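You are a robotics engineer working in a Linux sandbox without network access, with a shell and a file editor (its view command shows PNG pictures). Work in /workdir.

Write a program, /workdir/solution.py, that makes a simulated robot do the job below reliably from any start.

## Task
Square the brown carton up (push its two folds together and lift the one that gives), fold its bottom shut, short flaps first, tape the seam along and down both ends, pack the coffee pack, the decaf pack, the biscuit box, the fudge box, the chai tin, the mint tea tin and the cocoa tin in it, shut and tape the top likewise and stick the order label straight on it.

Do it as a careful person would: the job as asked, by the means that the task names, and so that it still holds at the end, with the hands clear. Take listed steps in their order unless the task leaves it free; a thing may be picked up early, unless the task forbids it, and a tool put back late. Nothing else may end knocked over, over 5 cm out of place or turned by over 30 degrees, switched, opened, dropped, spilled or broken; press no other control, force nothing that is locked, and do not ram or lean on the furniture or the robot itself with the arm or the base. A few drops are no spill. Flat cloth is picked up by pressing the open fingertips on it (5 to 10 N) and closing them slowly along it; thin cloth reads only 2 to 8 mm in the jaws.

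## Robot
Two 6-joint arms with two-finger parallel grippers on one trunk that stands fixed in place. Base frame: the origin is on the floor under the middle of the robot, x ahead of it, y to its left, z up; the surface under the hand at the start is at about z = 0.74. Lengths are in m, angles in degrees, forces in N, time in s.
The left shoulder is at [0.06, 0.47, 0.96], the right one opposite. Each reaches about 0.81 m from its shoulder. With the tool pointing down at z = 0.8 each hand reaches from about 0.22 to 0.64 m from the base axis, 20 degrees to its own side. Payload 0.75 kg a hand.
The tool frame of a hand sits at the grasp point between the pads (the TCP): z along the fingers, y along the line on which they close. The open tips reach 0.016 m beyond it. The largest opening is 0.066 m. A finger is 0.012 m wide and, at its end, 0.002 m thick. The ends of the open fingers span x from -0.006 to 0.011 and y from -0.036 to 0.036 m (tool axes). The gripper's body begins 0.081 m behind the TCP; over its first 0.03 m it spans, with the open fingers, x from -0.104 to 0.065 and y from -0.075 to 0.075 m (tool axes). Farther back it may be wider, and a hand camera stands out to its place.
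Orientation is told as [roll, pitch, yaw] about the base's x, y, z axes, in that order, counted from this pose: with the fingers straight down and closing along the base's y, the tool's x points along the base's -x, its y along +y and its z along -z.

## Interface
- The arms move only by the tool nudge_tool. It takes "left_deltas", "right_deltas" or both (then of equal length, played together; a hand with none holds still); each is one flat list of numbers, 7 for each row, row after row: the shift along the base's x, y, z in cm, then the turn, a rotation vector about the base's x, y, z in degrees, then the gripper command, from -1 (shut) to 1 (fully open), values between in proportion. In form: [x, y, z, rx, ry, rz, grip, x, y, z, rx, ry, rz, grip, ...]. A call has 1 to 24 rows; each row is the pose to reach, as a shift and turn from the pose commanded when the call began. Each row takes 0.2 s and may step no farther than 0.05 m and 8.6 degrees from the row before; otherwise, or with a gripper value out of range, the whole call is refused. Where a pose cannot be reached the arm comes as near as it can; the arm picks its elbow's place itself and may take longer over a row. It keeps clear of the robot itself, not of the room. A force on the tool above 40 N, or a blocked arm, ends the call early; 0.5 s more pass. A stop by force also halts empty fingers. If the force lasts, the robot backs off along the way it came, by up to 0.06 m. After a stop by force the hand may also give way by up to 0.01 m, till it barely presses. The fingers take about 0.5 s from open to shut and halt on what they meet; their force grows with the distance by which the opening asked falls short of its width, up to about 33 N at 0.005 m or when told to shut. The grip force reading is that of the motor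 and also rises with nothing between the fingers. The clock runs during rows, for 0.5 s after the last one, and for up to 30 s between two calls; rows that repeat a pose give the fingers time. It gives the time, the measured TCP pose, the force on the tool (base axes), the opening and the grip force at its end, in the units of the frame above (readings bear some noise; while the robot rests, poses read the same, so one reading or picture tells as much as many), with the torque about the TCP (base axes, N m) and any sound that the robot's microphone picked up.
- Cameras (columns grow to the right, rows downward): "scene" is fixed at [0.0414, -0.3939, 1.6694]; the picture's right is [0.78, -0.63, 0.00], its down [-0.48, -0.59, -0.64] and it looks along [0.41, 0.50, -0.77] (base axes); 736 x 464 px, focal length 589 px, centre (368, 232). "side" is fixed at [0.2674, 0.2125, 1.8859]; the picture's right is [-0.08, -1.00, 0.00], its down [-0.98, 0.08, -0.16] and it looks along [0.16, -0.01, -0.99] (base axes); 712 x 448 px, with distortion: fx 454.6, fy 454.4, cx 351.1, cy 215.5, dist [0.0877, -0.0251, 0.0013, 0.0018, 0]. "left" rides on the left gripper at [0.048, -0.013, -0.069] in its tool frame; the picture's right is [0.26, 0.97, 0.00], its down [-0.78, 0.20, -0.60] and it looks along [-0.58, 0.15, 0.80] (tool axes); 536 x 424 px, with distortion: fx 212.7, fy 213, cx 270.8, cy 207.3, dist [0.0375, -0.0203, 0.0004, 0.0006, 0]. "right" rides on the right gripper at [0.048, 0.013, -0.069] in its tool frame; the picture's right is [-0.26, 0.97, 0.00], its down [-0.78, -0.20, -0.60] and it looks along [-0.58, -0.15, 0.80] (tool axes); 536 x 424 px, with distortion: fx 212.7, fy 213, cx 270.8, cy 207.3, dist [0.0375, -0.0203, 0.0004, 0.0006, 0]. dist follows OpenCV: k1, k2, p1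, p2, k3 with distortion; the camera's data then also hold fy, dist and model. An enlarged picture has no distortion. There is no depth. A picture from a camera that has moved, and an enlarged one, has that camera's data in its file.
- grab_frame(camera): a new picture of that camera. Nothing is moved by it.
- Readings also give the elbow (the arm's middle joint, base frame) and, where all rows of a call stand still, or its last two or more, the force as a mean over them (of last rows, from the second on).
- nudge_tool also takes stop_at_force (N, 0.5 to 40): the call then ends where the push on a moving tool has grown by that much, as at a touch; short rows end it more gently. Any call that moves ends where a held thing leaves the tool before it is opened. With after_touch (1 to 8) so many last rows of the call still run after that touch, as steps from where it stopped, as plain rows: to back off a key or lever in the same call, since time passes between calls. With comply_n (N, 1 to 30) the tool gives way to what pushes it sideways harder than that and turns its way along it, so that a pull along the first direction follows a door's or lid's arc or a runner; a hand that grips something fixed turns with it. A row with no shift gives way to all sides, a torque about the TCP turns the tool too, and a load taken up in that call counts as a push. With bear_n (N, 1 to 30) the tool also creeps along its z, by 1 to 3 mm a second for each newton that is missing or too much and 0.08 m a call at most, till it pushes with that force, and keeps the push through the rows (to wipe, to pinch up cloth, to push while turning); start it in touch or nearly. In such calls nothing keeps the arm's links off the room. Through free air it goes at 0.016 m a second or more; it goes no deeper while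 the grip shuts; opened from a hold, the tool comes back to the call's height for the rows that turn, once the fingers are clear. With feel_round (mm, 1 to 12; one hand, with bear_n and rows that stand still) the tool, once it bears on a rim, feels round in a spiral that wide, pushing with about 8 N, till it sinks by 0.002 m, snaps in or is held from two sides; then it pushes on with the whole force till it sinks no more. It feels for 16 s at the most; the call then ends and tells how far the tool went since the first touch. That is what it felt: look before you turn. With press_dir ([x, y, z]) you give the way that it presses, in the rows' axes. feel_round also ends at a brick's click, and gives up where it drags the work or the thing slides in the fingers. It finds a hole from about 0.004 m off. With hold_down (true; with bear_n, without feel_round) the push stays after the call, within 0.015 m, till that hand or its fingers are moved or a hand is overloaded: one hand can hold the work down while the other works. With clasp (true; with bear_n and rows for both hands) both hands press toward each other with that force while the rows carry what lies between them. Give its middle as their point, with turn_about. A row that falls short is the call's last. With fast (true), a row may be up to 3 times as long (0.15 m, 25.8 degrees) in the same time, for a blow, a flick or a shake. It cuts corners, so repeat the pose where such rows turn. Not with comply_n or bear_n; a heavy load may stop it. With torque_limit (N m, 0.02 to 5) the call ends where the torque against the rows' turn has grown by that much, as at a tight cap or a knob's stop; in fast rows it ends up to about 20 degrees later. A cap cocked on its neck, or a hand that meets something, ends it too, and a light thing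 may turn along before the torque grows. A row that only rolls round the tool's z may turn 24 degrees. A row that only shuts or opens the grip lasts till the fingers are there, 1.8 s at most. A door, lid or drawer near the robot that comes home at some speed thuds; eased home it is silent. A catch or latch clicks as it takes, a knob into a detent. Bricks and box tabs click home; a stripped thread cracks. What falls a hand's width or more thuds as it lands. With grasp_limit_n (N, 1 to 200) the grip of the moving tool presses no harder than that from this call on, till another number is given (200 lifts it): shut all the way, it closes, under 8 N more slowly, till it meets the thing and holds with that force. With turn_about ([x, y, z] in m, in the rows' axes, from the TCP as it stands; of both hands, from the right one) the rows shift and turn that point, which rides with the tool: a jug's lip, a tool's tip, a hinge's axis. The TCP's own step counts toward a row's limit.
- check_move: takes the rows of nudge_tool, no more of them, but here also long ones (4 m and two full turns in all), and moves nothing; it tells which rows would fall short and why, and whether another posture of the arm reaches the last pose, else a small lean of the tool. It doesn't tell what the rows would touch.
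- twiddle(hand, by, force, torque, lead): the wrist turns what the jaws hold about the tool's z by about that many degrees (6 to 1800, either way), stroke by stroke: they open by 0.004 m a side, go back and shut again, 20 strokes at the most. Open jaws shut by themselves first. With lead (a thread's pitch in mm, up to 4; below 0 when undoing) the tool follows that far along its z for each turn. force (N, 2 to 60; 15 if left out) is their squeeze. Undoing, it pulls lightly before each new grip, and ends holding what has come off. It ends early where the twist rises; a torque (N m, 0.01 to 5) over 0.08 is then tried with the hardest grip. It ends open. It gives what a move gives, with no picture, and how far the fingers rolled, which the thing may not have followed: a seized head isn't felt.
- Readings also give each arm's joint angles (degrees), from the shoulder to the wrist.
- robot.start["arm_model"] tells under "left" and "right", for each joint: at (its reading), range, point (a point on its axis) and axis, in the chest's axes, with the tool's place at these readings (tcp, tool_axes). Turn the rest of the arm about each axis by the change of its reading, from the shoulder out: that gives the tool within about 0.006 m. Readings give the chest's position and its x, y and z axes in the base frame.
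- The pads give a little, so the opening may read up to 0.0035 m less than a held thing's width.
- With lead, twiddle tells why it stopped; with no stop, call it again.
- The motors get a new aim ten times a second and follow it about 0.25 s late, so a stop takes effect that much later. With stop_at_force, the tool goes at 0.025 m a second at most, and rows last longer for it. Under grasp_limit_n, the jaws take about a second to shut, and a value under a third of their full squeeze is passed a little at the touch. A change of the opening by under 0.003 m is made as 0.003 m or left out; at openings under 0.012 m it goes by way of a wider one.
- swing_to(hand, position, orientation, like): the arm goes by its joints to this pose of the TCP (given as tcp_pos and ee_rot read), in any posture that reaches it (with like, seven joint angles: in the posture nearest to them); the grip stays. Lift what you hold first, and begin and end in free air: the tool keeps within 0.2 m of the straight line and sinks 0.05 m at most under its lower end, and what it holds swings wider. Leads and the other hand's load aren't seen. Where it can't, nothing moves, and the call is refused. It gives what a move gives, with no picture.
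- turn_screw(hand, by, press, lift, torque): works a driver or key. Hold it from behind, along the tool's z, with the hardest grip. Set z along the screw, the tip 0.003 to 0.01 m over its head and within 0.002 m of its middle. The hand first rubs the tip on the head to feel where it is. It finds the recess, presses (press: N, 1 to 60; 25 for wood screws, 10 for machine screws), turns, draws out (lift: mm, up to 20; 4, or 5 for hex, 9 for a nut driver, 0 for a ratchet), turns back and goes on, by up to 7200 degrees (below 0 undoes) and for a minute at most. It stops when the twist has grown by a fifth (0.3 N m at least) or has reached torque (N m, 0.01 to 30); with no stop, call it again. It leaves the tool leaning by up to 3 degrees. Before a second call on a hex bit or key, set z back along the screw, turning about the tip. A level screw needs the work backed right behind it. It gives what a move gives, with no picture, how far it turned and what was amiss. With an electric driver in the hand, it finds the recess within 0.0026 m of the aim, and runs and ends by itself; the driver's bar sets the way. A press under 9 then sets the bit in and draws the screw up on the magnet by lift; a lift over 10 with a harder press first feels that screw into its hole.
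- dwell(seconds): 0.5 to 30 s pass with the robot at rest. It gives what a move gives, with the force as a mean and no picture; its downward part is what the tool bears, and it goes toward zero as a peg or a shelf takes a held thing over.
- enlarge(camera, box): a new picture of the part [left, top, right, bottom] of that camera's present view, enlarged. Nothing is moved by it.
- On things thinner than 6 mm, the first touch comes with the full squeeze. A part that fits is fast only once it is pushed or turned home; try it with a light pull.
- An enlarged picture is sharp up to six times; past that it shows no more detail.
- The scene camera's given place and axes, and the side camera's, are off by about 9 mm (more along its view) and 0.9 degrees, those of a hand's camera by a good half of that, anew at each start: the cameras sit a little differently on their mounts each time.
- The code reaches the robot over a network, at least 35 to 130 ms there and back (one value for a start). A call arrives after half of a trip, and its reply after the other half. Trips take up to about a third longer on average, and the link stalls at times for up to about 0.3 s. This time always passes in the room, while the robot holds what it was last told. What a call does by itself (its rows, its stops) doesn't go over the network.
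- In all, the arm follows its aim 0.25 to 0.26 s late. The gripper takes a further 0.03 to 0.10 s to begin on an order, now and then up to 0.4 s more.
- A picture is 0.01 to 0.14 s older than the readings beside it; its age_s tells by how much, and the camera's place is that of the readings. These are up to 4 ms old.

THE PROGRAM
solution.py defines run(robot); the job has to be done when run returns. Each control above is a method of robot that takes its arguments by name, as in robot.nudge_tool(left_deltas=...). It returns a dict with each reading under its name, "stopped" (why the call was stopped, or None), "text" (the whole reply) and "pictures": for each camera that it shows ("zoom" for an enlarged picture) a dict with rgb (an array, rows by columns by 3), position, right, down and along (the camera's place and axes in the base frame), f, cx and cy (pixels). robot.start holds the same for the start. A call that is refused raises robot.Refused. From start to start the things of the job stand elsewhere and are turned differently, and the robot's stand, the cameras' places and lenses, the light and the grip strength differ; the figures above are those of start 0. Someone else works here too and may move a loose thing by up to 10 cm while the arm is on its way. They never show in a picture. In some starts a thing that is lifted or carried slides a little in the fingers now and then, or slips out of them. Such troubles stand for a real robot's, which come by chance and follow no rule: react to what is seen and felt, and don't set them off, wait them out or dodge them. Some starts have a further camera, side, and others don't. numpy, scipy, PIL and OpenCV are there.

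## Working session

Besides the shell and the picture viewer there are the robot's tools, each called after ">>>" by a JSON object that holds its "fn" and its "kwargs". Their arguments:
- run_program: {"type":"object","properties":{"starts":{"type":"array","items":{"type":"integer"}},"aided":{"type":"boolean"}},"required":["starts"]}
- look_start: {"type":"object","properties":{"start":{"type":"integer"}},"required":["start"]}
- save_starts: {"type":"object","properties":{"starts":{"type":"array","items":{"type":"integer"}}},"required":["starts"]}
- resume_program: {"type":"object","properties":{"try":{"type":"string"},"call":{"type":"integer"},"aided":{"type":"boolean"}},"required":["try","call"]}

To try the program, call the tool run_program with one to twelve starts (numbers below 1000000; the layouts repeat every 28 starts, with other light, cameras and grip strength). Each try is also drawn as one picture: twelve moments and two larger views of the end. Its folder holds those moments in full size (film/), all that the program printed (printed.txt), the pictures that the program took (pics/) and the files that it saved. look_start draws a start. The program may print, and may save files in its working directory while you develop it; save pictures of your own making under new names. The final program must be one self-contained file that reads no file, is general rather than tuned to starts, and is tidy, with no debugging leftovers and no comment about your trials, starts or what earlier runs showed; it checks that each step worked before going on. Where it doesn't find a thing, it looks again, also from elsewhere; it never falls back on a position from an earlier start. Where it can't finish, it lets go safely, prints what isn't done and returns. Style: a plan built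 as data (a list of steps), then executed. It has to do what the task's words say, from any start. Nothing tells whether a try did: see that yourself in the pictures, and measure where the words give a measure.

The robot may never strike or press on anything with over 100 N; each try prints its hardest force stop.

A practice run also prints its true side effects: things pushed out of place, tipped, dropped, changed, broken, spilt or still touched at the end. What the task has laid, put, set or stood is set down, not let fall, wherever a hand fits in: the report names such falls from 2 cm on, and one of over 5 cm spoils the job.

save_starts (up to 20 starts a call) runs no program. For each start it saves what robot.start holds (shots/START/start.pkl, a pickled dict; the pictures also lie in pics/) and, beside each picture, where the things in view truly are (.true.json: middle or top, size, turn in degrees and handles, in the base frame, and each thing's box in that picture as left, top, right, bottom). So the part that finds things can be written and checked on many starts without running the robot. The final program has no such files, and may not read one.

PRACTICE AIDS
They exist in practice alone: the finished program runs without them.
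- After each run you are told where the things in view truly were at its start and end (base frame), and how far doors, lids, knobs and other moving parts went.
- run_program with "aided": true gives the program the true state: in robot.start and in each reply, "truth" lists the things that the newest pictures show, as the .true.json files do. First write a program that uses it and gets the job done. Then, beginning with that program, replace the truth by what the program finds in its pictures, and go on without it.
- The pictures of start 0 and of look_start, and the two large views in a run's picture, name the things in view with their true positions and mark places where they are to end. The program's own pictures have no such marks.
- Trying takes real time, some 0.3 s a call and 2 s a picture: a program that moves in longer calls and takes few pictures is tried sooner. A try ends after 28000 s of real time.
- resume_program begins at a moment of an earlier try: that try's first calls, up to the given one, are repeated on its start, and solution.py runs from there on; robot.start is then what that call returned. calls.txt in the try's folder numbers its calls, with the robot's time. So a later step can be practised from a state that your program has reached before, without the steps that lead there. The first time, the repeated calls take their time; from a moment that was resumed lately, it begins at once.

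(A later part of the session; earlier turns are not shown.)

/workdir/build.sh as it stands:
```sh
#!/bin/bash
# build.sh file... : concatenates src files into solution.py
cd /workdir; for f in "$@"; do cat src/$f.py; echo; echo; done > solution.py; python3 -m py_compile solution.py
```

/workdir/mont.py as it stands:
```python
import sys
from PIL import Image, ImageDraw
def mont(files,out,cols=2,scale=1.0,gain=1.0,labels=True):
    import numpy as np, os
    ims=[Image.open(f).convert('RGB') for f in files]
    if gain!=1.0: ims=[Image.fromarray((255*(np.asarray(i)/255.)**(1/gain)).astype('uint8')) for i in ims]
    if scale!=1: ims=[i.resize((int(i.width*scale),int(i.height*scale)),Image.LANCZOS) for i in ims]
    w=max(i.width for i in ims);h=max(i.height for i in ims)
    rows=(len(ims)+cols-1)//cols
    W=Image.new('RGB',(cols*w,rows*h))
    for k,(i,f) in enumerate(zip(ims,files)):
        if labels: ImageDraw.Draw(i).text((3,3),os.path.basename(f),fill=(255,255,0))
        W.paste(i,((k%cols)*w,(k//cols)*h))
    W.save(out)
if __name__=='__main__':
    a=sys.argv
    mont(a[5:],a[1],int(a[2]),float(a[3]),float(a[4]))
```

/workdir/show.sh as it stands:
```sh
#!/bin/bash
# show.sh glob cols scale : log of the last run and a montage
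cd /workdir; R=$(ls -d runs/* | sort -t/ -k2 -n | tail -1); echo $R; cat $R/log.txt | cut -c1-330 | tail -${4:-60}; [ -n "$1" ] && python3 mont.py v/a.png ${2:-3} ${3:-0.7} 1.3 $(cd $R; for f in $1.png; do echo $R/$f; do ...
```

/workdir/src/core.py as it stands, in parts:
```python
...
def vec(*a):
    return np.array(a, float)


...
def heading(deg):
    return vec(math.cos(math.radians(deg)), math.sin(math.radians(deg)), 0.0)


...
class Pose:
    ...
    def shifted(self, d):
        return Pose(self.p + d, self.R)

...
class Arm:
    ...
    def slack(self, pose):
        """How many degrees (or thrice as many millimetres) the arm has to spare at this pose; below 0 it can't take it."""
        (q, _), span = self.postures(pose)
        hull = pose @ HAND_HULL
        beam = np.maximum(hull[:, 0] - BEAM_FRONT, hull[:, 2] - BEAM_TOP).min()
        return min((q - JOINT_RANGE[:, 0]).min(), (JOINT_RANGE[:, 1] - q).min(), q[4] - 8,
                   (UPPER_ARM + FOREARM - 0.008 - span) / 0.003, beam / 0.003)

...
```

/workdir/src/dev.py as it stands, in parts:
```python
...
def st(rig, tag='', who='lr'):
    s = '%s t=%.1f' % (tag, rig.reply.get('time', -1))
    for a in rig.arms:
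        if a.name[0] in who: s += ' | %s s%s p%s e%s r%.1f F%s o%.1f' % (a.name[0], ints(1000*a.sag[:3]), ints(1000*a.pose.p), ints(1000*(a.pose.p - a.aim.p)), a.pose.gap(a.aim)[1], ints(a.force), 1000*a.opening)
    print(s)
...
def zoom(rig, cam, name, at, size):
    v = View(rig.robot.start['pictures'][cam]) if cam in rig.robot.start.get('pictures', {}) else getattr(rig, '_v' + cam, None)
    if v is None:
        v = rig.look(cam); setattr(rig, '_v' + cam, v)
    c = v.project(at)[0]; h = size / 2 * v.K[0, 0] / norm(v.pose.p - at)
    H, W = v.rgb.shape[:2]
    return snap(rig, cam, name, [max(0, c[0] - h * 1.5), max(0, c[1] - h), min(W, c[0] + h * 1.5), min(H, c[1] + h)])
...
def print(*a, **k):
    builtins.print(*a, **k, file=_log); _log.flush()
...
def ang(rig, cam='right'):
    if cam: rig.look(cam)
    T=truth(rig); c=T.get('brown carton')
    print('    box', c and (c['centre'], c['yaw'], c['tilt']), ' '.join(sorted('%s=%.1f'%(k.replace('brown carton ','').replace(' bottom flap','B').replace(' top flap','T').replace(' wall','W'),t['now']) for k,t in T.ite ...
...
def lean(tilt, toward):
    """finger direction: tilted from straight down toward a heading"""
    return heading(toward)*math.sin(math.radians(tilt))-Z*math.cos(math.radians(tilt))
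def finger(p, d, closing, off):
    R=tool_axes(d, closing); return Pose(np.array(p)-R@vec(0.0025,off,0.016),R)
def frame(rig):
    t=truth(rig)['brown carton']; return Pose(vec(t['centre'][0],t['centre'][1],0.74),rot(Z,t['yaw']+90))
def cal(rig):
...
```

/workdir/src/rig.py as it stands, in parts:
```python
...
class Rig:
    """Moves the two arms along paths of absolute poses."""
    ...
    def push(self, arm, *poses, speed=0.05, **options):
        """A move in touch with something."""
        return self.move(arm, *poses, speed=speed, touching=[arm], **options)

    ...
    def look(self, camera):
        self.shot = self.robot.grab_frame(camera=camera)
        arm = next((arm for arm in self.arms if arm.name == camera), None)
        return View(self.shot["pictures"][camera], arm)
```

View /workdir/v/a.png

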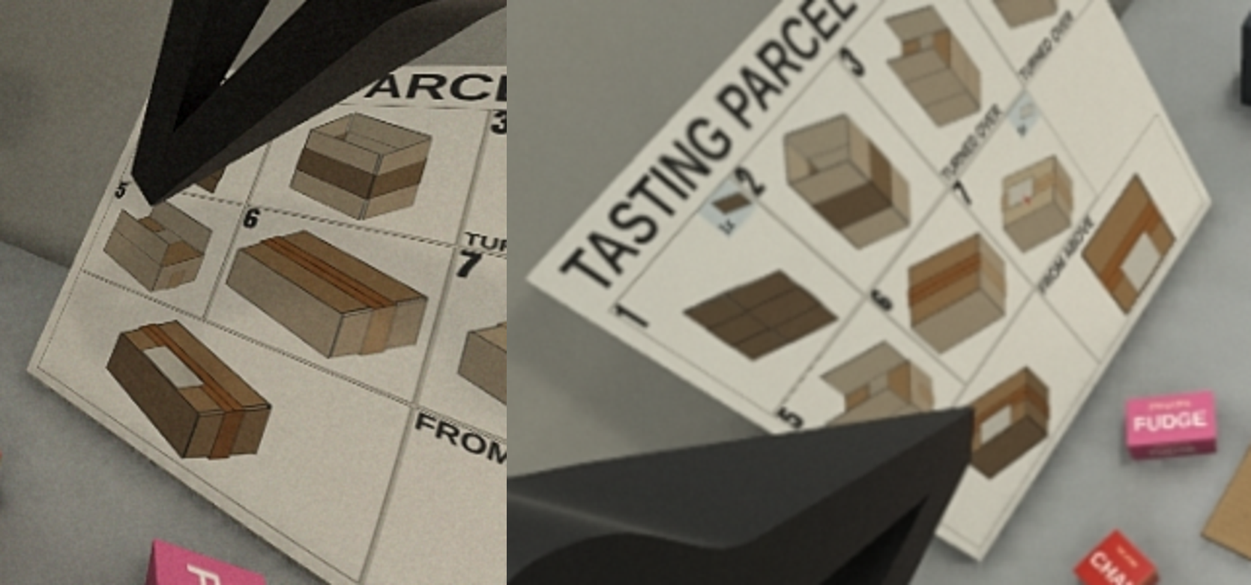

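View /workdir/start0/pics/000_scene.png

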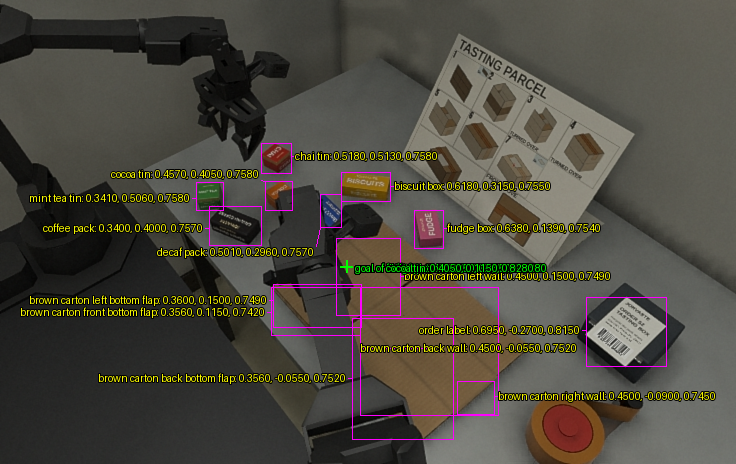

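```bash
cd /workdir; ./show.sh 'a?' 2 0.8; cat runs/030_start6/calls.txt | tail -40 | cut -c1-100; cat src/see.py src/calib.py
```

```text
runs/030_start6
[37, 36, 36, 34, 32, 29, 25, 22, 19]
4.626626172474076
pre t=9.4 | l s(3,-6,8) p(339,-67,759) e(-1,0,0) r0.5 F(-3,8,3) o0.0 | r s(5,0,-2) p(470,-329,779) e(-1,0,-1) r0.5 F(-4,1,2) o65.9
in t=10.7 | l s(3,-6,8) p(357,-68,760) e(-1,0,0) r0.4 F(-3,8,3) o0.0
pin t=13.0 | l s(3,-6,8) p(363,-68,754) e(1,-1,-1) r0.2 F(-1,0,6) o0.0
    box ([0.514, -0.036, 0.742], -93.0, 0) backB=0.0 backW=178.0 frontB=-0.0 leftB=0.1 leftW=2.0
lift t=15.7 | l s(3,-6,8) p(363,-68,754) e(1,-1,-1) r0.2 F(-2,2,6) o0.0 | r s(5,0,-2) p(473,-313,805) e(3,-9,-3) r1.2 F(6,-2,-7) o65.9
    box ([0.514, -0.035, 0.742], -93.0, 0) backB=0.0 backW=168.9 frontB=-0.0 leftB=0.1 rightB=-0.0 rightT=-0.0
90 t=19.7 | l s(3,-6,8) p(364,-68,754) e(2,0,-1) r0.2 F(0,0,7) o0.0 | r s(5,0,-2) p(476,-160,926) e(5,-7,-4) r1.2 F(-4,-5,1) o65.9
    box ([0.515, -0.034, 0.742], -93.0, 0) backB=0.0 backW=94.1 frontB=0.0 rightB=-0.0 rightT=-0.0 rightW=86.0
120 t=22.3 | l s(3,-6,8) p(364,-68,754) e(2,0,-1) r0.2 F(-1,-1,7) o0.0 | r s(5,0,-2) p(476,-88,900) e(5,-6,-4) r1.1 F(-5,-5,2) o65.9
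    box ([0.515, -0.034, 0.742], -93.0, 0) backB=0.0 backW=62.9 frontB=-0.0 rightB=-0.0 rightT=-0.0 rightW=117.1
100 t=24.6 | l s(3,-6,8) p(364,-68,754) e(2,0,-1) r0.3 F(0,0,7) o0.0 | r s(5,0,-2) p(475,-131,914) e(4,-3,-5) r0.8 F(6,4,-4) o65.9
    box ([0.515, -0.034, 0.742], -93.0, 0) backB=0.0 backW=82.4 frontB=-0.0 rightB=-0.0 rightT=-0.0 rightW=97.6
80 t=26.7 | l s(3,-6,8) p(364,-68,754) e(2,0,-1) r0.3 F(-1,1,8) o0.0 | r s(5,0,-2) p(474,-179,912) e(3,-2,-4) r0.5 F(8,2,-3) o65.9
    box ([0.515, -0.034, 0.742], -93.0, 0) backB=0.0 backW=102.4 frontB=-0.0 rightB=-0.0 rightT=-0.0 rightW=77.6
60 t=28.7 | l s(3,-6,8) p(364,-68,754) e(2,0,-1) r0.3 F(0,0,6) o0.0 | r s(5,0,-2) p(474,-223,897) e(3,-1,-1) r0.6 F(2,0,3) o65.9
    box ([0.515, -0.034, 0.742], -93.0, 0) backB=0.0 backW=121.6 frontB=-0.0 leftB=0.1 rightB=-0.0 rightW=58.4
140 t=32.9 | l s(3,-6,8) p(367,-66,754) e(5,1,-1) r0.3 F(0,1,7) o0.0 | r s(5,0,-2) p(479,-50,876) e(9,-7,1) r1.1 F(-6,-9,9) o65.8
    box ([0.517, -0.03, 0.742], -92.0, 0) backB=0.0 backW=45.0 frontB=-0.0 rightB=0.0 rightT=-0.0 rightW=135.0
120 t=34.9 | l s(3,-6,8) p(367,-66,754) e(5,1,-1) r0.3 F(-1,0,8) o0.0 | r s(5,0,-2) p(474,-85,895) e(4,-3,-9) r0.8 F(6,4,-4) o65.9
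    box ([0.517, -0.03, 0.742], -92.0, 0) backB=0.0 backW=62.6 frontB=-0.0 rightB=0.0 rightT=-0.0 rightW=117.4
100 t=36.9 | l s(3,-6,8) p(367,-66,754) e(5,1,-1) r0.3 F(0,0,7) o0.0 | r s(5,0,-2) p(474,-130,913) e(3,-2,-6) r0.8 F(5,3,-4) o65.9
    box ([0.517, -0.03, 0.742], -92.0, 0) backB=0.0 backW=83.4 frontB=-0.0 rightB=0.0 rightT=-0.0 rightW=96.6
80 t=38.9 | l s(3,-6,8) p(367,-66,754) e(5,1,-1) r0.3 F(0,1,7) o0.0 | r s(5,0,-2) p(473,-179,913) e(2,-2,-4) r0.6 F(8,3,-3) o65.9
    box ([0.517, -0.03, 0.742], -92.0, 0) backB=0.0 backW=103.7 frontB=-0.0 rightB=0.0 rightT=-0.0 rightW=76.3
60 t=40.9 | l s(3,-6,8) p(367,-66,754) e(5,1,-1) r0.3 F(0,0,8) o0.0 | r s(5,0,-2) p(472,-223,897) e(1,-1,-1) r0.5 F(1,0,2) o65.9
    box ([0.517, -0.03, 0.742], -92.0, 0) backB=0.0 backW=106.9 frontB=-0.0 rightB=0.0 rightT=-0.0 rightW=73.1
    box ([0.517, -0.03, 0.742], -92.0, 0) backB=0.0 backW=107.1 frontB=-0.0 rightB=0.0 rightT=-0.0 rightW=72.9
1 3.2 s nudge_tool
2 6.5 s nudge_tool
3 7.7 s nudge_tool
4 8.6 s nudge_tool
5 9.4 s nudge_tool
6 10.7 s nudge_tool
7 11.7 s nudge_tool
8 13.0 s nudge_tool
9 13.1 s grab_frame
10 15.7 s nudge_tool
11 15.8 s grab_frame
12 19.7 s nudge_tool
13 19.9 s grab_frame
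14 22.3 s nudge_tool
15 22.4 s grab_frame
16 22.6 s enlarge
17 24.6 s nudge_tool
18 24.8 s grab_frame
19 26.7 s nudge_tool
20 26.8 s grab_frame
21 28.7 s nudge_tool
22 28.8 s grab_frame
23 32.9 s nudge_tool
24 33.0 s grab_frame
25 34.9 s nudge_tool
26 35.0 s grab_frame
27 36.9 s nudge_tool
28 37.0 s grab_frame
29 38.9 s nudge_tool
30 39.0 s grab_frame
31 40.9 s nudge_tool
32 41.0 s grab_frame
33 41.2 s enlarge
34 45.0 s dwell
35 45.2 s grab_frame
# ---------------------------------------------------------------- pictures

TABLE = 0.74


class View:
    """A picture with the camera that took it."""

    def __init__(self, data, arm=None):
        self.rgb = np.ascontiguousarray(data["rgb"])
        R = np.column_stack([data["right"], data["down"], data["along"]])
        self.pose = self.told = Pose(data["position"], Rotation.from_matrix(R).as_matrix())
        self.K = np.array([[data["f"], 0, data["cx"]], [0, data.get("fy", data["f"]), data["cy"]], [0, 0, 1.0]])
        self.dist = np.array(data.get("dist", np.zeros(5)), float)
        self.size = np.array(self.rgb.shape[1::-1])
        self.clear = np.ones(self.rgb.shape[:2], bool)
        self.arm, self.masks = arm, {}
        if arm:
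            self.joints = arm.joints
            self.in_hand = arm.told.inv() @ self.told
            self.tool = arm.chain(arm.joints)[2].inv() @ arm.told
            self.place()

    def place(self):
        """Puts a hand camera where the arm's calibration says it was."""
        arm = self.arm
        self.pose = arm.chain(self.joints + arm.offsets)[2] @ self.tool @ arm.lens @ self.in_hand

    def grey(self):
        """Samples of the table's colour."""
        grid = np.array([[x, y, TABLE] for x in np.arange(0.3, 0.62, 0.01) for y in np.arange(-0.6, 0.6, 0.01)])
        rgb = self.at(self.rgb, self.project(grid[self.sees(grid)])).astype(float)
        return rgb[(rgb.min(1) > 0.75 * rgb.max(1)) & (rgb.max(1) > 45)]

    def balance(self, grey):
        """Scales the colours so that the table is 1 in each."""
        self.light = cv2.GaussianBlur((self.rgb / grey).astype(np.float32), (0, 0), 0.7)
        self.hsv = cv2.cvtColor(self.light, cv2.COLOR_RGB2HSV)

    def at(self, picture, pixels):
        px = np.clip(pixels.astype(int), 0, self.size - 1)
        return picture[px[:, 1], px[:, 0]]

    def sees(self, points, margin=2):
        c, px = self.pose.inv() @ points, self.project(points)
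        ahead = c[:, 2] > 0.55 * np.hypot(c[:, 0], c[:, 1]) + 0.01
        return ahead & np.all((px > margin) & (px < self.size - margin), 1) & self.at(self.clear, px)

    def project(self, points):
        c = self.pose.inv() @ np.atleast_2d(points)
        depth = np.maximum(c[:, 2], 1e-3)
        x, y = c[:, 0] / depth, c[:, 1] / depth
        k1, k2, p1, p2, k3 = self.dist
        r2 = np.minimum(x * x + y * y, 3.0)
        g = 1 + r2 * (k1 + r2 * (k2 + r2 * k3))
        u = x * g + 2 * p1 * x * y + p2 * (r2 + 2 * x * x)
        v = y * g + 2 * p2 * x * y + p1 * (r2 + 2 * y * y)
        return np.column_stack([u * self.K[0, 0] + self.K[0, 2], v * self.K[1, 1] + self.K[1, 2]])

    def sights(self, pixels):
        """The directions of pixels, in the camera's axes."""
        if not len(pixels):
            return np.zeros((0, 3))
        n = cv2.undistortPoints(np.asarray(pixels, float).reshape(-1, 1, 2), self.K, self.dist).reshape(-1, 2)
        return units(np.column_stack([n, np.ones(len(n))]))

    def on_level(self, pixels, z):
        d = self.sights(pixels) @ self.pose.R.T
        return self.pose.p + d * ((z - self.pose.p[2]) / np.minimum(d[:, 2], -1e-3))[:, None]


def units(v):
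    return v / np.linalg.norm(v, axis=-1, keepdims=True)


class Colour:
    """A hue with the saturation and brightness (the table's is 1) that go with it."""

    def __init__(self, hue, spread, saturation, brightness=(0.15, 9.0), tint=None):
        self.hue, self.spread, self.saturation, self.brightness = hue, spread, saturation, brightness
        rgb = cv2.cvtColor(np.float32([[[hue, 1, 1]]]), cv2.COLOR_HSV2RGB)[0, 0]
        self.tint = np.float32(unit(rgb - rgb.mean()) if tint is None else tint)

    def mask(self, view):
        if self not in view.masks:
            h, s, v = cv2.split(view.hsv)
            view.masks[self] = ((np.abs(wrap(h - self.hue)) <= self.spread) & (s >= self.saturation[0]) & (s <= self.saturation[1])
                                & (v >= self.brightness[0]) & (v <= self.brightness[1]))
        return view.masks[self]


CARD = Colour(32, 11, (0.24, 0.66))
TAPE = Colour(31, 10, (0.62, 1))
RED = Colour(3, 11, (0.5, 1))
BLACK = Colour(0, 180, (0, 0.4), (0, 0.55), tint=-np.ones(3) / 6)
WHITE = Colour(0, 180, (0, 0.25), (1.15, 9), tint=np.ones(3) / 6)

# ---------------------------------------------------------------- shapes


def block(size, at=(0, 0, 0), rounded=0.0):
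    """The corners of a block that stands on the point given."""
    signs = np.array([[a, b, c] for a in (-1, 1) for b in (-1, 1) for c in (-1, 1)])
    cuts = 0.586 * rounded * (1 - np.eye(3)) if rounded else np.zeros((1, 3))
    return np.vstack([signs * (np.array(size) / 2 - cut) for cut in cuts]) + at + Z * size[2] / 2


def drum(radius, height, at):
    return np.array([heading(a) * radius + Z * z for a in range(0, 360, 15) for z in (0, height)]) + at


def edges_of(points):
    """The edges of a convex body: for each, its two ends and the normals of its two faces."""
    hull = ConvexHull(points)
    normal = hull.equations[:, :3]
    return np.array([[*points[np.delete(corners, k)], normal[i], normal[j]]
                     for i, corners in enumerate(hull.simplices) for k, j in enumerate(hull.neighbors[i])
                     if i < j and normal[i] @ normal[j] < 0.999])


def border(a, b, face, outward):
    """The free edge of a thin sheet."""
    return [a, b, face, unit(0.05 * outward - face)]


class Thing:
    """A rigid thing of coloured parts, [(colour, edges), ...]; it is searched for by blocks, [(colour, size, foot), ...]."""

    def __init__(self, name, parts, blocks, period=180):
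        self.name, self.parts, self.blocks, self.period = name, parts, blocks, period
        self.size, self.pose = vec(*blocks[0][1]), None

    def stand(self, x, y, yaw):
        self.pose = Pose(vec(x, y, TABLE), rot(Z, yaw))

    @property
    def yaw(self):
        return math.degrees(math.atan2(self.pose.R[1, 0], self.pose.R[0, 0]))

    @property
    def place(self):
        return vec(*self.pose.p[:2], self.yaw)


def pack(name, size, colour, rounded=0.0):
    return Thing(name, [(colour, edges_of(block(size, rounded=rounded)))], [(colour, size, (0, 0, 0))])


def tin(name, colour):
    shape = np.vstack([block((0.0454, 0.0454, 0.001)), block((0.0474, 0.0474, 0.0001), (0, 0, 0.0357))])
    return Thing(name, [(colour, edges_of(shape))], [(colour, (0.048, 0.048, 0.036), (0, 0, 0))], 90)


def goods():
    return [pack("coffee pack", (0.095, 0.048, 0.034), BLACK, 0.006),
            pack("decaf pack", (0.095, 0.048, 0.034), Colour(223, 14, (0.42, 1)), 0.0065),
            pack("biscuit box", (0.1, 0.045, 0.03), Colour(43, 7, (0.62, 1))),
            pack("fudge box", (0.075, 0.045, 0.028), Colour(338, 12, (0.28, 0.8))),
            tin("chai tin", Colour(3, 11, (0.36, 1))),
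            tin("mint tea tin", Colour(115, 30, (0.22, 1))),
            tin("cocoa tin", Colour(22, 7, (0.55, 1)))]


def flat_carton():
    """The flat carton about its middle: the flaps' edges lie along y, the folds along x."""
    edges = [border(vec(0.137 * s, -0.202, 0.0138), vec(0.137 * s, 0.032, 0.0138), Z, s * X) for s in (-1, 1)]
    for y, low, high in ((-0.204, 0.006, 0.0138), (0.203, 0.0005, 0.008)):
        edges += [[vec(-0.045, y, z), vec(0.045, y, z), face, Y * np.sign(y)] for z, face in ((low, -Z), (high, Z))]
        edges += [[vec(0.055 * s, y - 0.001 * np.sign(y), z), vec(0.128 * s, y - 0.001 * np.sign(y), z), face, Y * np.sign(y)]
                  for s in (-1, 1) for z, face in ((low, -Z), (high, Z))]
    return Thing("flat carton", [(CARD, np.array(edges))], [(CARD, (0.272, 0.407, 0.004), (0, 0, 0.006))])


def tape_gun():
    """The gun lying on its side, about the middle of its outline: x runs from the handle to the roller."""
    handle, roll = (RED, (0.1305, 0.022, 0.03), (-0.08825, -0.017, 0.014)), (0.036, 0.0085, 0.005)
    return Thing("tape gun", [(RED, edges_of(block(*handle[1:], 0.006))), (TAPE, edges_of(drum(0.054, 0.048, roll)))],
                 [handle, (RED, (0.06, 0.06, 0.002), (*roll[:2], 0.052))], 360)


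def order_label():
    size, foot = (0.114, 0.076, 0.0002), (0, 0, 0.075)
    return Thing("order label", [(WHITE, edges_of(block(size, foot)))], [(WHITE, size, foot)])


# ---------------------------------------------------------------- fitting


def solve(misses, x, sigma, soft, rounds=4, likely=None):
    """Makes the misses small, paying little heed to those well over `soft`; x keeps within about sigma of what is likely."""
    likely, x = x if likely is None else likely, np.array(x, float)
    for _ in range(rounds):
        r = misses(x)
        J = np.column_stack([(misses(x + 1e-3 * step) - r) / 1e-3 for step in np.diag(sigma)])
        weight = 0.25 / (soft ** 2 + r ** 2)
        step = np.linalg.solve(J.T @ (J * weight[:, None]) + np.eye(len(x)), -J.T @ (weight * r) - (x - likely) / sigma)
        x += step * sigma
        if np.abs(step).max() < 0.003:
            break
    return x, misses(x)


def trace(view, thing, reach):
    """Finds a thing's outline within so many pixels of where it should be: rows of (sight, edge's start, edge's end)."""
    found = [np.zeros((0, 3, 3))]
    eye = thing.pose.inv() @ view.pose.p
    for colour, edges in thing.parts:
        a, b, one, other = edges.transpose(1, 0, 2)
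        rim = np.sum(one * (eye - a), 1) * np.sum(other * (eye - a), 1) < 0
        a, b, out = a[rim], b[rim], (one + other)[rim]
        across = units(np.cross(a - eye, b - eye))
        flip = (np.sum(across * out, 1) < 0)[:, None]
        a, b, across = np.where(flip, b, a), np.where(flip, a, b), np.where(flip, -across, across)
        length = view.K[0, 0] * np.linalg.norm(units(a - eye) - units(b - eye), axis=1)
        count = np.where(length < 3, 0, np.ceil(np.sqrt(length / 2))).astype(int)
        if not count.sum():
            continue
        which = np.repeat(np.arange(len(a)), count)
        points = a[which] + (b - a)[which] * np.concatenate([(np.arange(n) + 1) / (n + 1) for n in count])[:, None]
        px = view.project(thing.pose @ points)
        normal = units(view.project(thing.pose @ (points + 1e-4 * across[which])) - px + 1e-9)
        steps = np.arange(-reach - 3, reach + 3.1, 0.5)
        line = np.float32(px[:, None] + steps[:, None] * normal[:, None] - 0.5)
        tint = cv2.remap(view.light, line[..., 0], line[..., 1], cv2.INTER_LINEAR) @ colour.tint
        fall = np.minimum(tint[:, 3:-9], tint[:, 1:-11] + 0.05) - np.maximum(tint[:, 9:-3], tint[:, 12:])
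        best, rows = 6 + np.argmax(fall * (1 - 0.2 * np.abs(steps[6:-6]) / reach), 1), np.arange(len(px))
        near = tint[rows[:, None], best[:, None] + np.arange(-4, 5)]
        slope = np.maximum(-np.diff(near, axis=1), 0) ** 2 + 1e-12
        px = px + normal * (steps[best] + slope @ np.arange(-1.75, 1.8, 0.5) / slope.sum(1))[:, None]
        own = colour.mask(view)
        ok = (view.sees(thing.pose @ points, 5) & (fall[rows, best - 6] > 0.045) & view.at(view.clear, px + 3 * normal)
              & (view.at(own, px - 1.5 * normal) | view.at(own, px - 2.5 * normal)))
        if colour is not BLACK:
            ok &= view.at(view.hsv[..., 2], px + 3 * normal) > 0.25
        found.append(np.stack([view.sights(px[ok]), a[which][ok], b[which][ok]], 1))
    return np.concatenate(found)


def off_edge(view, thing, traced):
    """By how many pixels traced points lie outside the thing's edges."""
    eye = thing.pose.inv() @ view.pose
    across = units(np.cross(traced[:, 1] - eye.p, traced[:, 2] - eye.p))
    return view.K[0, 0] * np.sum(across * (traced[:, 0] @ eye.R.T), 1)


def paint(views, colour, heights, cells):
    """For places on the table: 1 where the views agree on a body of this colour between two heights, -1 where on none."""
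    votes, weights = 0.0, 0.1
    for view in views:
        mask = cv2.morphologyEx(colour.mask(view).astype(np.uint8), cv2.MORPH_CLOSE, np.ones((5, 5))) > 0
        levels = [np.column_stack([cells, np.full(len(cells), TABLE + z)]) for z in heights]
        seen = np.array([view.sees(points) for points in levels])
        filled = np.all(~seen | [view.at(mask, view.project(points)) for points in levels], 0)
        steep = np.maximum(units(view.pose.p - levels[0])[:, 2], 0) ** 2
        weight = steep * np.where(filled, seen.mean(0), 1.0)
        votes, weights = votes + weight * (2.0 * filled - 1), weights + weight
    return votes / weights


def search(views, thing, area, avoid=(), cell=0.004):
    """The likeliest place (x, y, yaw) of a thing within an area (two corners), and how well it fits, from 0 to 1."""
    reach = max(norm(np.abs(foot[:2]) + np.array(size[:2]) / 2) for _, size, foot in thing.blocks) + 0.015
    half = math.ceil(reach / cell)
    xs, ys = (np.arange(low - half * cell, high + half * cell, cell) for low, high in zip(*area))
    cells = np.stack(np.meshgrid(xs, ys, indexing="ij"), -1)
    maps = [np.float32(paint(views, colour, (foot[2] + 0.25 * size[2], foot[2] + size[2]), cells.reshape(-1, 2))).reshape(cells.shape[:2])
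            for colour, size, foot in thing.blocks]
    free = np.ones(cells.shape[:2], bool)
    for at, radius in avoid:
        free &= np.linalg.norm(cells - at[:2], axis=-1) > radius
    local = np.stack(np.meshgrid(*[np.arange(-half, half + 1) * cell] * 2, indexing="ij"), -1)
    best = (None, -1.0)
    for yaw in np.arange(-thing.period / 2, thing.period / 2, min(15.0, 0.6 / reach)):
        fit = 0.0
        for (_, size, foot), painted in zip(thing.blocks, maps):
            beyond = (np.abs(local @ rot(Z, yaw)[:2, :2] - foot[:2]) - np.array(size[:2]) / 2).max(-1)
            core, ring = (beyond < 0) & (beyond > -0.03), (beyond > 0.002) & (beyond < 0.012)
            fit = fit + cv2.filter2D(painted, -1, np.float32(core / core.sum() - ring / ring.sum()), borderType=cv2.BORDER_CONSTANT)
        fit = np.where(free, fit / 2 / len(maps), -1)[half:-half, half:-half]
        i, j = np.unravel_index(np.argmax(fit), fit.shape)
        if fit[i, j] > best[1]:
            best = (vec(*cells[i + half, j + half], yaw), float(fit[i, j]))
    return best
# ---------------------------------------------------------------- calibration

BENCH = ((0.2, -0.7), (0.8, 0.8))  # the part of the table that the arms can work on
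FINGERTIPS = np.array([[0.0085, -0.0328, 0.016], [0.0085, 0.0328, 0.016]])
ARM_SIGMA = np.r_[np.full(6, 3.0), np.full(3, 0.005), np.full(3, 0.4)]


def around(at, radius):
    return (at[0] - radius, at[1] - radius), (at[0] + radius, at[1] + radius)


def study_hand(arm, views):
    """Learns a hand camera's colour balance and where it sees the open fingers."""
    arm.grey = np.median(np.vstack([view.grey() for view in views]), 0)
    bright = np.sort([view.rgb.max(2) for view in views], 0)[-2] / arm.grey.mean()
    dark = cv2.resize(np.float32(bright), None, fx=4, fy=4, interpolation=cv2.INTER_CUBIC) < 0.65
    outlines = sorted(cv2.findContours(np.uint8(dark), cv2.RETR_EXTERNAL, cv2.CHAIN_APPROX_NONE)[0], key=len)[-2:]
    outlines = sorted(((c[:, 0] + 0.5) / 4 for c in outlines), key=lambda c: c[:, 0].mean())
    arm.tips = views[0].sights([c[np.argmax(c @ vec(0.55 * inward + 0.25 * arm.side, -1))] for c, inward in zip(outlines, (1, -1))])
    arm.clear = cv2.dilate(np.uint8(cv2.GaussianBlur(bright, (3, 3), 0) < 0.55), np.ones((3, 3))) == 0
    for view in views:
        view.balance(arm.grey)
        view.clear = arm.clear


def tip_misses(view):
    seen = (view.arm.lens @ view.in_hand).inv() @ FINGERTIPS
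    return view.K[0, 0] * (seen[:, :2] / seen[:, 2:] - view.arm.tips[:, :2] / view.arm.tips[:, 2:]).ravel()


def adjust(arms, views, things, misses, soft, tips=0.7):
    """Fits both arms' joint offsets, their cameras' seats and the things' places to what was seen."""
    own = [next(view for view in views if view.arm is arm) for arm in arms]

    def all_misses(x):
        for arm, numbers in zip(arms, x[:24].reshape(2, 12)):
            arm.offsets, arm.lens = numbers[:6], Pose(numbers[6:9], from_turn(numbers[9:]))
        for view in views:
            view.place()
        for thing, place in zip(things, x[24:].reshape(-1, 3)):
            thing.stand(*place)
        return np.concatenate([misses()] + [tip_misses(view) * soft / tips for view in own] * 4)

    x = np.concatenate([np.r_[arm.offsets, arm.lens.p, turn_of(arm.lens.R)] for arm in arms] + [thing.place for thing in things])
    sigma = np.r_[ARM_SIGMA, ARM_SIGMA, np.tile([0.05, 0.05, 10], len(things))]
    return solve(all_misses, x, sigma, soft, likely=np.r_[np.zeros(24), x[24:]])[1]


def keep_clear_of(things):
    """Circles on the table that the things fill."""
    return [(thing.pose @ vec(*foot), max(size[:2]) / 2 + 0.03) for thing in things for _, size, foot in thing.blocks]


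def spot(views, thing, avoid):
    """Where most single views find a thing, with each view's own finding; nothing if none does."""
    finds = [(view, *search([view], thing, BENCH, avoid, 0.008)) for view in views]
    finds = [find for find in finds if find[2] > 0.45]
    if not finds:
        return []
    near = lambda find: [other for other in finds if norm(other[1][:2] - find[1][:2]) < 0.08]
    finds = near(max(finds, key=lambda find: sum(fit - 0.4 for _, _, fit in near(find)) + find[2]))
    thing.stand(*max(finds, key=lambda find: find[2])[1])
    return finds


def calibrate(arms, views, gun, carton, items):
    """Finds the things and the arms' errors together; gives the things that it found."""
    sightings = {gun: spot(views, gun, [])}
    taken = keep_clear_of([gun] if gun.pose else [])
    sightings.update({thing: spot(views, thing, taken) for thing in [carton] + items if thing.blocks[0][0] is not BLACK})
    middle = lambda thing: vec(0, 0, thing.blocks[0][2][2] + thing.size[2] / 2)
    marks = [(view, thing, view.project(vec(*place[:2], TABLE) + middle(thing))[0])
             for thing, finds in sightings.items() for view, place, _ in finds]
    things = [thing for thing, finds in sightings.items() if finds]
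    for soft in (10, 3):
        adjust(arms, views, things, lambda: np.concatenate([v.project(t.pose @ middle(t))[0] - px for v, t, px in marks]), soft)
    for thing in things:
        thing.stand(*search(views, thing, around(thing.place, 0.04))[0])
    for reach, soft in ((9, 3.0), (5, 1.2), (3, 0.6)):
        traces = [(view, thing, trace(view, thing, reach)) for view in views for thing in things]
        traces = [t for t in traces if len(t[2]) > 2]
        misses = adjust(arms, views, things, lambda: np.concatenate([off_edge(*t) for t in traces]), soft)
    return misses
```

```bash
cd /workdir; cp src/exp.py src/exp_square.py; cat > src/exp.py <<'EOF'
START=6
def experiment(robot):
    rig = Rig(robot); L, R = rig.arms; cal(rig); rig.look('scene')
    F=frame(rig); yaw=math.degrees(math.atan2(F.R[1,0],F.R[0,0]))
    R.sag[:3]=vec(5,0,-2)/1000
    hook=lambda y,z: finger(F@vec(-0.045,-0.29+y,z),lean(50,70+yaw),heading(70+yaw),-0.034)
    def arc(a,r=0.16,out=0.006):
        c,s=math.cos(math.radians(a)),math.sin(math.radians(a))
        return hook(0.17-r*c-out*s,0.0035+r*s-out*c)
    print([int(R.slack(arc(a,0.14))) for a in range(130,170,10)])
    print(json.dumps([t for t in rig.shot['truth'] if 'wall' in t['name']])[:1500])
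    for a in (130,140,150,158):
        rig.push(R,arc(a,0.14),speed=0.06); st(rig,str(a)); ang(rig,'scene')
    zoom(rig,'scene','a2',F@vec(-0.05,-0.0,0.08),0.4)
    rig.push(R,*[arc(a,0.14) for a in (150,140,130,120,110,100,90)],speed=0.08); st(rig,'90'); ang(rig,'scene')
    rig.push(R,arc(80,0.14).shifted(vec(0,-0.05,0)),speed=0.06); st(rig,'off'); ang(rig,'scene')
    zoom(rig,'scene','a3',F@vec(-0.05,-0.0,0.08),0.4)
EOF
./build.sh core see calib rig dev exp
```

```text
(no output)
```

>>> {"fn": "resume_program", "kwargs": {"try": "030_start6", "call": 15, "aided": true}}

```text
start 6: the program ran to its end; ended at 34 s after 15 calls; force stops 0; side effects: tp carton front bottom is still touched; picture: runs/031_start6/film.png
truly, at the start (base frame, m): brown carton middle [0.5, -0.035, 0.742], turned -90.0 degrees; coffee pack middle [0.401, 0.21, 0.757], turned 21.0 degrees; brown carton inside top [0.455, -0.035, 0.828], turned -90.0 degrees; decaf pack middle [0.561, 0.382, 0.757], turned -132.0 degrees; biscuit box middle [0.56, 0.18, 0.755], turned -88.0 degrees; fudge box middle [0.663, 0.158, 0.754], turned 84.0 degrees; chai tin middle [0.681, 0.352, 0.758], turned -111.0 degrees; mint tea tin middle [0.443, 0.369, 0.758], turned 122.0 degrees; cocoa tin middle [0.357, 0.319, 0.758], turned 59.0 degrees; order label middle [0.745, -0.42, 0.815], turned -90.0 degrees; brown carton front bottom flap middle [0.406, -0.035, 0.742], turned to 0.0 degrees (shut 90.0, open 0.0); brown carton left bottom flap middle [0.41, 0.0, 0.749], turned to 0.0 degrees (shut 90.0, open 0.0); brown carton back bottom flap middle [0.406, -0.205, 0.752], turned to 0.0 degrees (shut 90.0, open 0.0); brown carton left wall middle [0.5, 0.0, 0.749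], turned to 2.0 degrees (shut 90.0, open 0.0); brown carton back wall middle [0.5, -0.205, 0.752], turned to 178.0 degrees (shut 90.0, open 0.0); brown carton left top flap middle [0.59, 0.0, 0.749], turned to 0.0 degrees (shut 90.0, open 0.0)
truly, at the end (base frame, m): brown carton middle [0.531, 0.021, 0.742], turned -96.0 degrees; coffee pack middle [0.401, 0.21, 0.757], turned 21.0 degrees; brown carton inside top [0.487, 0.026, 0.828], turned -96.0 degrees; decaf pack middle [0.561, 0.382, 0.757], turned -132.0 degrees; biscuit box middle [0.573, 0.221, 0.755], turned -96.0 degrees; fudge box middle [0.674, 0.191, 0.754], turned 83.0 degrees; chai tin middle [0.681, 0.352, 0.758], turned -111.0 degrees; mint tea tin middle [0.443, 0.369, 0.758], turned 122.0 degrees; cocoa tin middle [0.357, 0.319, 0.758], turned 59.0 degrees; order label middle [0.745, -0.42, 0.815], turned -90.0 degrees; brown carton right bottom flap middle [0.429, -0.095, 0.828], turned to 0.0 degrees (shut 90.0, open 0.0); brown carton front bottom flap middle [0.438, 0.031, 0.743], turned to 1.3 degrees (shut 90.0, open 0.0); brown carton right wall middle [0.518, -0.104, 0.829], turned to 87.0 degrees (shut 90.0, open 0.0); brown carton right top flap middle [0.608, -0.114, 0.828], turned to 0.0 degrees (shut 90.0, open 0.0); brown carton back bottom flap middle [0.437, 0.022, 0.915], turned to 0.0 degrees (shut 90.0, open 0.0); brown carton back wall middle [0.53, 0.012, 0.915], turned to 93.0 degrees (shut 90.0, open 0.0)
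truly, parts that move: brown carton front bottom flap turns from 90 (shut) to 0 (open) degrees: 0 at the start, 0 to 1.3 on the way, 1.3 at the end; brown carton left bottom flap turns from 90 (shut) to 0 (open) degrees: 0 at the start, 0 to 0.1 on the way, 0.1 at the end; brown carton back bottom flap turns from 90 (shut) to 0 (open) degrees: 0 at the start, 0 to 0 on the way, 0 at the end; brown carton left wall turns from 90 (shut) to 0 (open) degrees: 2 at the start, 2 to 85.9 on the way, 85.9 at the end; brown carton back wall turns from 90 (shut) to 0 (open) degrees: 178 at the start, 45 to 178 on the way, 93 at the end; brown carton left top flap turns from 90 (shut) to 0 (open) degrees: 0 at the start, 0 to 0 on the way, 0 at the end; brown carton back top flap turns from 90 (shut) to 0 (open) degrees: 0 at the start, 0 to 0 on the way, 0 at the end; brown carton front top flap turns from 90 (shut) to 0 (open) degrees: 0 at the start, 0 to 0 on the way, 0 at the end
```

```bash
cd /workdir; ./show.sh 'a?' 2 0.8
```

```text
runs/031_start6
[15, 14, 12, 11]
[{"name": "brown carton right wall", "centre": [0.51, -0.116, 0.82], "moves": "turns", "axis": [-1.0, 0.05, 0.0], "pivot": [0.508, -0.154, 0.743], "now": 117.1, "shut_open": [90.0, 0.0]}, {"name": "brown carton back wall", "centre": [0.519, 0.044, 0.897], "moves": "turns", "axis": [-1.0, 0.05, 0.0], "pivot": [0.512, -0.076, 0.89
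130 t=23.9 | l s(0,0,0) p(364,-68,754) e(0,0,0) r0.0 F(-1,0,7) o0.0 | r s(5,0,-2) p(479,-56,885) e(5,2,-6) r0.7 F(-5,-5,3) o65.9
    box ([0.515, -0.034, 0.742], -93.0, 0) backB=0.0 backW=48.1 frontB=-0.0 rightB=-0.0 rightT=-0.0 rightW=131.9
140 t=25.3 | l s(0,0,0) p(368,-65,754) e(4,3,0) r0.4 F(0,1,6) o0.0 | r s(5,0,-2) p(486,-42,880) e(11,-1,6) r1.2 F(-7,-9,12) o65.4
    box ([0.521, -0.023, 0.742], -91.0, 0) backB=0.0 backW=45.0 frontB=-0.0 rightB=-0.0 rightT=-0.0 rightW=135.0
150 t=26.6 | l s(0,0,0) p(366,-65,751) e(2,3,-3) r0.6 F(1,-1,4) o0.0 | r s(5,0,-2) p(495,-25,875) e(19,1,20) r3.0 F(-7,-11,20) o64.6
    box ([0.53, -0.003, 0.742], -93.0, 0) backB=0.0 backW=45.0 frontB=0.1 rightB=-0.0 rightT=-0.0 rightW=135.0
158 t=27.9 | l s(0,0,0) p(366,-65,751) e(2,3,-3) r0.5 F(0,-1,6) o0.0 | r s(5,0,-2) p(498,-15,864) e(21,2,27) r3.8 F(-6,-9,20) o64.2
    box ([0.535, 0.017, 0.742], -95.0, 0) backB=0.0 backW=45.0 frontB=0.1 rightB=0.0 rightT=0.0 rightW=135.0
90 t=31.8 | l s(0,0,0) p(366,-65,751) e(2,3,-3) r0.5 F(0,0,7) o0.0 | r s(5,0,-2) p(473,-144,914) e(3,5,-6) r0.6 F(6,4,-3) o65.9
    box ([0.531, 0.021, 0.742], -96.0, 0) backB=0.0 backW=92.7 frontB=1.3 rightB=0.0 rightT=0.0 rightW=87.3
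off t=34.0 | l s(0,0,0) p(366,-65,751) e(2,3,-3) r0.5 F(0,-1,6) o0.0 | r s(5,0,-2) p(471,-218,913) e(3,6,-3) r0.8 F(7,2,-3) o65.9
    box ([0.531, 0.021, 0.742], -96.0, 0) backB=0.0 backW=93.0 frontB=1.3 rightB=0.0 rightT=0.0 rightW=87.0
```

View /workdir/v/a.png

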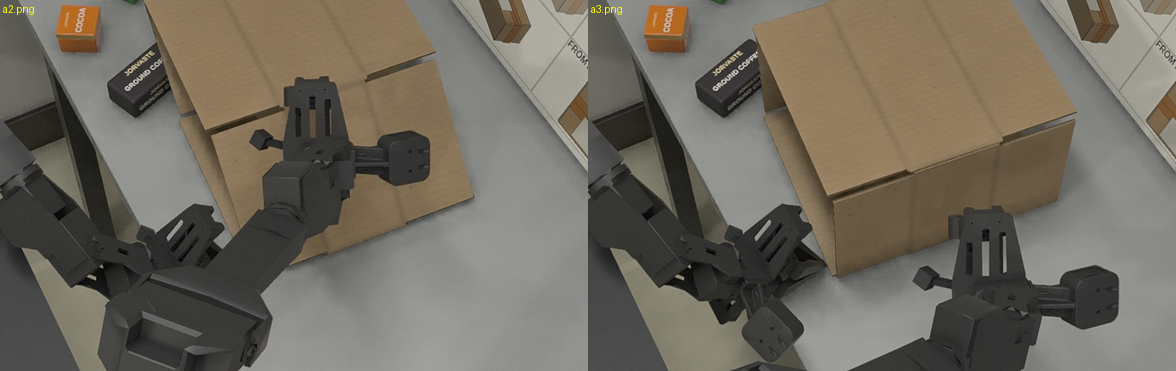

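```bash
cd /workdir; cat > src/exp.py <<'EOF'
START=6
def experiment(robot):
    rig = Rig(robot); L, R = rig.arms; cal(rig); rig.look('scene')
    F=frame(rig); yaw=math.degrees(math.atan2(F.R[1,0],F.R[0,0]))
    R.sag[:3]=vec(5,0,-2)/1000
    hook=lambda y,z: finger(F@vec(-0.045,-0.29+y,z),lean(50,70+yaw),heading(70+yaw),-0.034)
    def arc(a,r=0.14,out=0.006):
        c,s=math.cos(math.radians(a)),math.sin(math.radians(a))
        return hook(0.17-r*c-out*s,0.0035+r*s-out*c)
    def off():
        rig.push(R,*[arc(a) for a in (120,110,100,90,80)],arc(80).shifted(vec(0,-0.09,0)),speed=0.15); ang(rig,'scene')
    off()
    for hold in (0,3,10):
        rig.push(R,*[arc(a) for a in (70,80,90,100,110,120,130)],speed=0.15); print('hold',hold); ang(rig,'scene')
        if hold: robot.dwell(seconds=hold)
        off()
    robot.dwell(seconds=10); ang(rig,'scene')
EOF
./build.sh core see calib rig dev exp
```

```text
(no output)
```

>>> {"fn": "resume_program", "kwargs": {"try": "030_start6", "call": 15, "aided": true}}

```text
start 6: the program ran to its end; ended at 65 s after 19 calls; force stops 0; side effects: tp carton front bottom is still touched; picture: runs/032_start6/film.png
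truly, at the start (base frame, m): brown carton middle [0.5, -0.035, 0.742], turned -90.0 degrees; coffee pack middle [0.401, 0.21, 0.757], turned 21.0 degrees; brown carton inside top [0.455, -0.035, 0.828], turned -90.0 degrees; decaf pack middle [0.561, 0.382, 0.757], turned -132.0 degrees; biscuit box middle [0.56, 0.18, 0.755], turned -88.0 degrees; fudge box middle [0.663, 0.158, 0.754], turned 84.0 degrees; chai tin middle [0.681, 0.352, 0.758], turned -111.0 degrees; mint tea tin middle [0.443, 0.369, 0.758], turned 122.0 degrees; cocoa tin middle [0.357, 0.319, 0.758], turned 59.0 degrees; order label middle [0.745, -0.42, 0.815], turned -90.0 degrees; brown carton front bottom flap middle [0.406, -0.035, 0.742], turned to 0.0 degrees (shut 90.0, open 0.0); brown carton left bottom flap middle [0.41, 0.0, 0.749], turned to 0.0 degrees (shut 90.0, open 0.0); brown carton back bottom flap middle [0.406, -0.205, 0.752], turned to 0.0 degrees (shut 90.0, open 0.0); brown carton left wall middle [0.5, 0.0, 0.749], turned to 2.0 degrees (shut 90.0, open 0.0); brown carton back wall middle [0.5, -0.205, 0.752], turned to 178.0 degrees (shut 90.0, open 0.0); brown carton left top flap middle [0.59, 0.0, 0.749], turned to 0.0 degrees (shut 90.0, open 0.0)
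truly, at the end (base frame, m): brown carton middle [0.517, -0.017, 0.742], turned -90.0 degrees; coffee pack middle [0.401, 0.21, 0.757], turned 21.0 degrees; brown carton inside top [0.472, -0.017, 0.829], turned -90.0 degrees; decaf pack middle [0.561, 0.382, 0.757], turned -132.0 degrees; biscuit box middle [0.56, 0.18, 0.755], turned -88.0 degrees; fudge box middle [0.663, 0.158, 0.754], turned 84.0 degrees; chai tin middle [0.681, 0.352, 0.758], turned -111.0 degrees; mint tea tin middle [0.443, 0.369, 0.758], turned 122.0 degrees; cocoa tin middle [0.357, 0.319, 0.758], turned 59.0 degrees; order label middle [0.745, -0.42, 0.815], turned -90.0 degrees; brown carton front bottom flap middle [0.423, -0.017, 0.742], turned to -0.0 degrees (shut 90.0, open 0.0); brown carton left bottom flap middle [0.427, 0.035, 0.794], turned to 0.1 degrees (shut 90.0, open 0.0); brown carton back wall middle [0.516, -0.156, 0.843], turned to 144.9 degrees (shut 90.0, open 0.0); brown carton back bottom flap middle [0.422, -0.156, 0.843], turned to 0.0 degrees (shut 90.0, open 0.0); brown carton right wall middle [0.515, -0.208, 0.791], turned to 35.1 degrees (shut 90.0, open 0.0); brown carton right bottom flap middle [0.425, -0.207, 0.791], turned to -0.0 degrees (shut 90.0, open 0.0)
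truly, parts that move: brown carton front bottom flap turns from 90 (shut) to 0 (open) degrees: 0 at the start, 0 to 0 on the way, -0 at the end; brown carton left bottom flap turns from 90 (shut) to 0 (open) degrees: 0 at the start, 0 to 0.1 on the way, 0.1 at the end; brown carton back bottom flap turns from 90 (shut) to 0 (open) degrees: 0 at the start, 0 to 0 on the way, 0 at the end; brown carton left wall turns from 90 (shut) to 0 (open) degrees: 2 at the start, 2 to 37 on the way, 35.1 at the end; brown carton back wall turns from 90 (shut) to 0 (open) degrees: 178 at the start, 62.9 to 178 on the way, 144.9 at the end; brown carton left top flap turns from 90 (shut) to 0 (open) degrees: 0 at the start, 0 to 0 on the way, 0 at the end; brown carton right wall turns from 90 (shut) to 0 (open) degrees: 117.1 at the start, 35.1 to 117.1 on the way, 35.1 at the end; brown carton right bottom flap turns from 90 (shut) to 0 (open) degrees: -0 at the start, -0 to -0 on the way, -0 at the end
```

```bash
cd /workdir; ./show.sh
```

```text
runs/032_start6
    box ([0.515, -0.034, 0.742], -93.0, 0) backB=0.0 backW=132.0 frontB=-0.0 leftB=0.1 rightB=-0.0 rightW=48.0
hold 0
    box ([0.517, -0.017, 0.742], -90.0, 0) backB=0.0 backW=143.2 frontB=-0.0 leftB=0.1 leftW=36.8 rightB=-0.0
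    box ([0.517, -0.017, 0.742], -90.0, 0) backB=0.0 backW=144.5 frontB=-0.0 leftB=0.1 rightB=-0.0 rightW=35.5
hold 3
    box ([0.517, -0.017, 0.742], -90.0, 0) backB=0.0 backW=144.5 frontB=-0.0 leftB=0.1 leftW=35.5 rightB=-0.0
    box ([0.517, -0.017, 0.742], -90.0, 0) backB=0.0 backW=144.9 frontB=-0.0 leftB=0.1 rightB=-0.0 rightW=35.1
hold 10
    box ([0.517, -0.017, 0.742], -90.0, 0) backB=0.0 backW=144.9 frontB=-0.0 leftB=0.1 leftW=35.1 rightB=-0.0
    box ([0.517, -0.017, 0.742], -90.0, 0) backB=0.0 backW=144.9 frontB=-0.0 leftB=0.1 rightB=-0.0 rightW=35.1
    box ([0.517, -0.017, 0.742], -90.0, 0) backB=0.0 backW=144.9 frontB=-0.0 leftB=0.1 rightB=-0.0 rightW=35.1
```

```bash
cd /workdir; cat > src/exp.py <<'EOF'
START=6
def experiment(robot):
    rig = Rig(robot); L, R = rig.arms; cal(rig); rig.look('scene')
    F=frame(rig); yaw=math.degrees(math.atan2(F.R[1,0],F.R[0,0]))
    R.sag[:3]=vec(5,0,-2)/1000
    hook=lambda y,z: finger(F@vec(-0.045,-0.29+y,z),lean(50,70+yaw),heading(70+yaw),-0.034)
    def arc(a,r=0.14,out=0.006):
        c,s=math.cos(math.radians(a)),math.sin(math.radians(a))
        return hook(0.17-r*c-out*s,0.0035+r*s-out*c)
    def off():
        rig.push(R,*[arc(a) for a in range(110,30,-10)],speed=0.2); print('rest',rig.reply['time']); ang(rig,'scene')
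    for hold in (3,6,15):
        print('hold',hold,rig.reply['time']); ang(rig,'scene')
        robot.dwell(seconds=hold)
        off()
        rig.push(R,*[arc(a) for a in range(50,121,10)],speed=0.2)
    off()
    robot.dwell(seconds=10); ang(rig,'scene')
EOF
./build.sh core see calib rig dev exp
```

```text
(no output)
```

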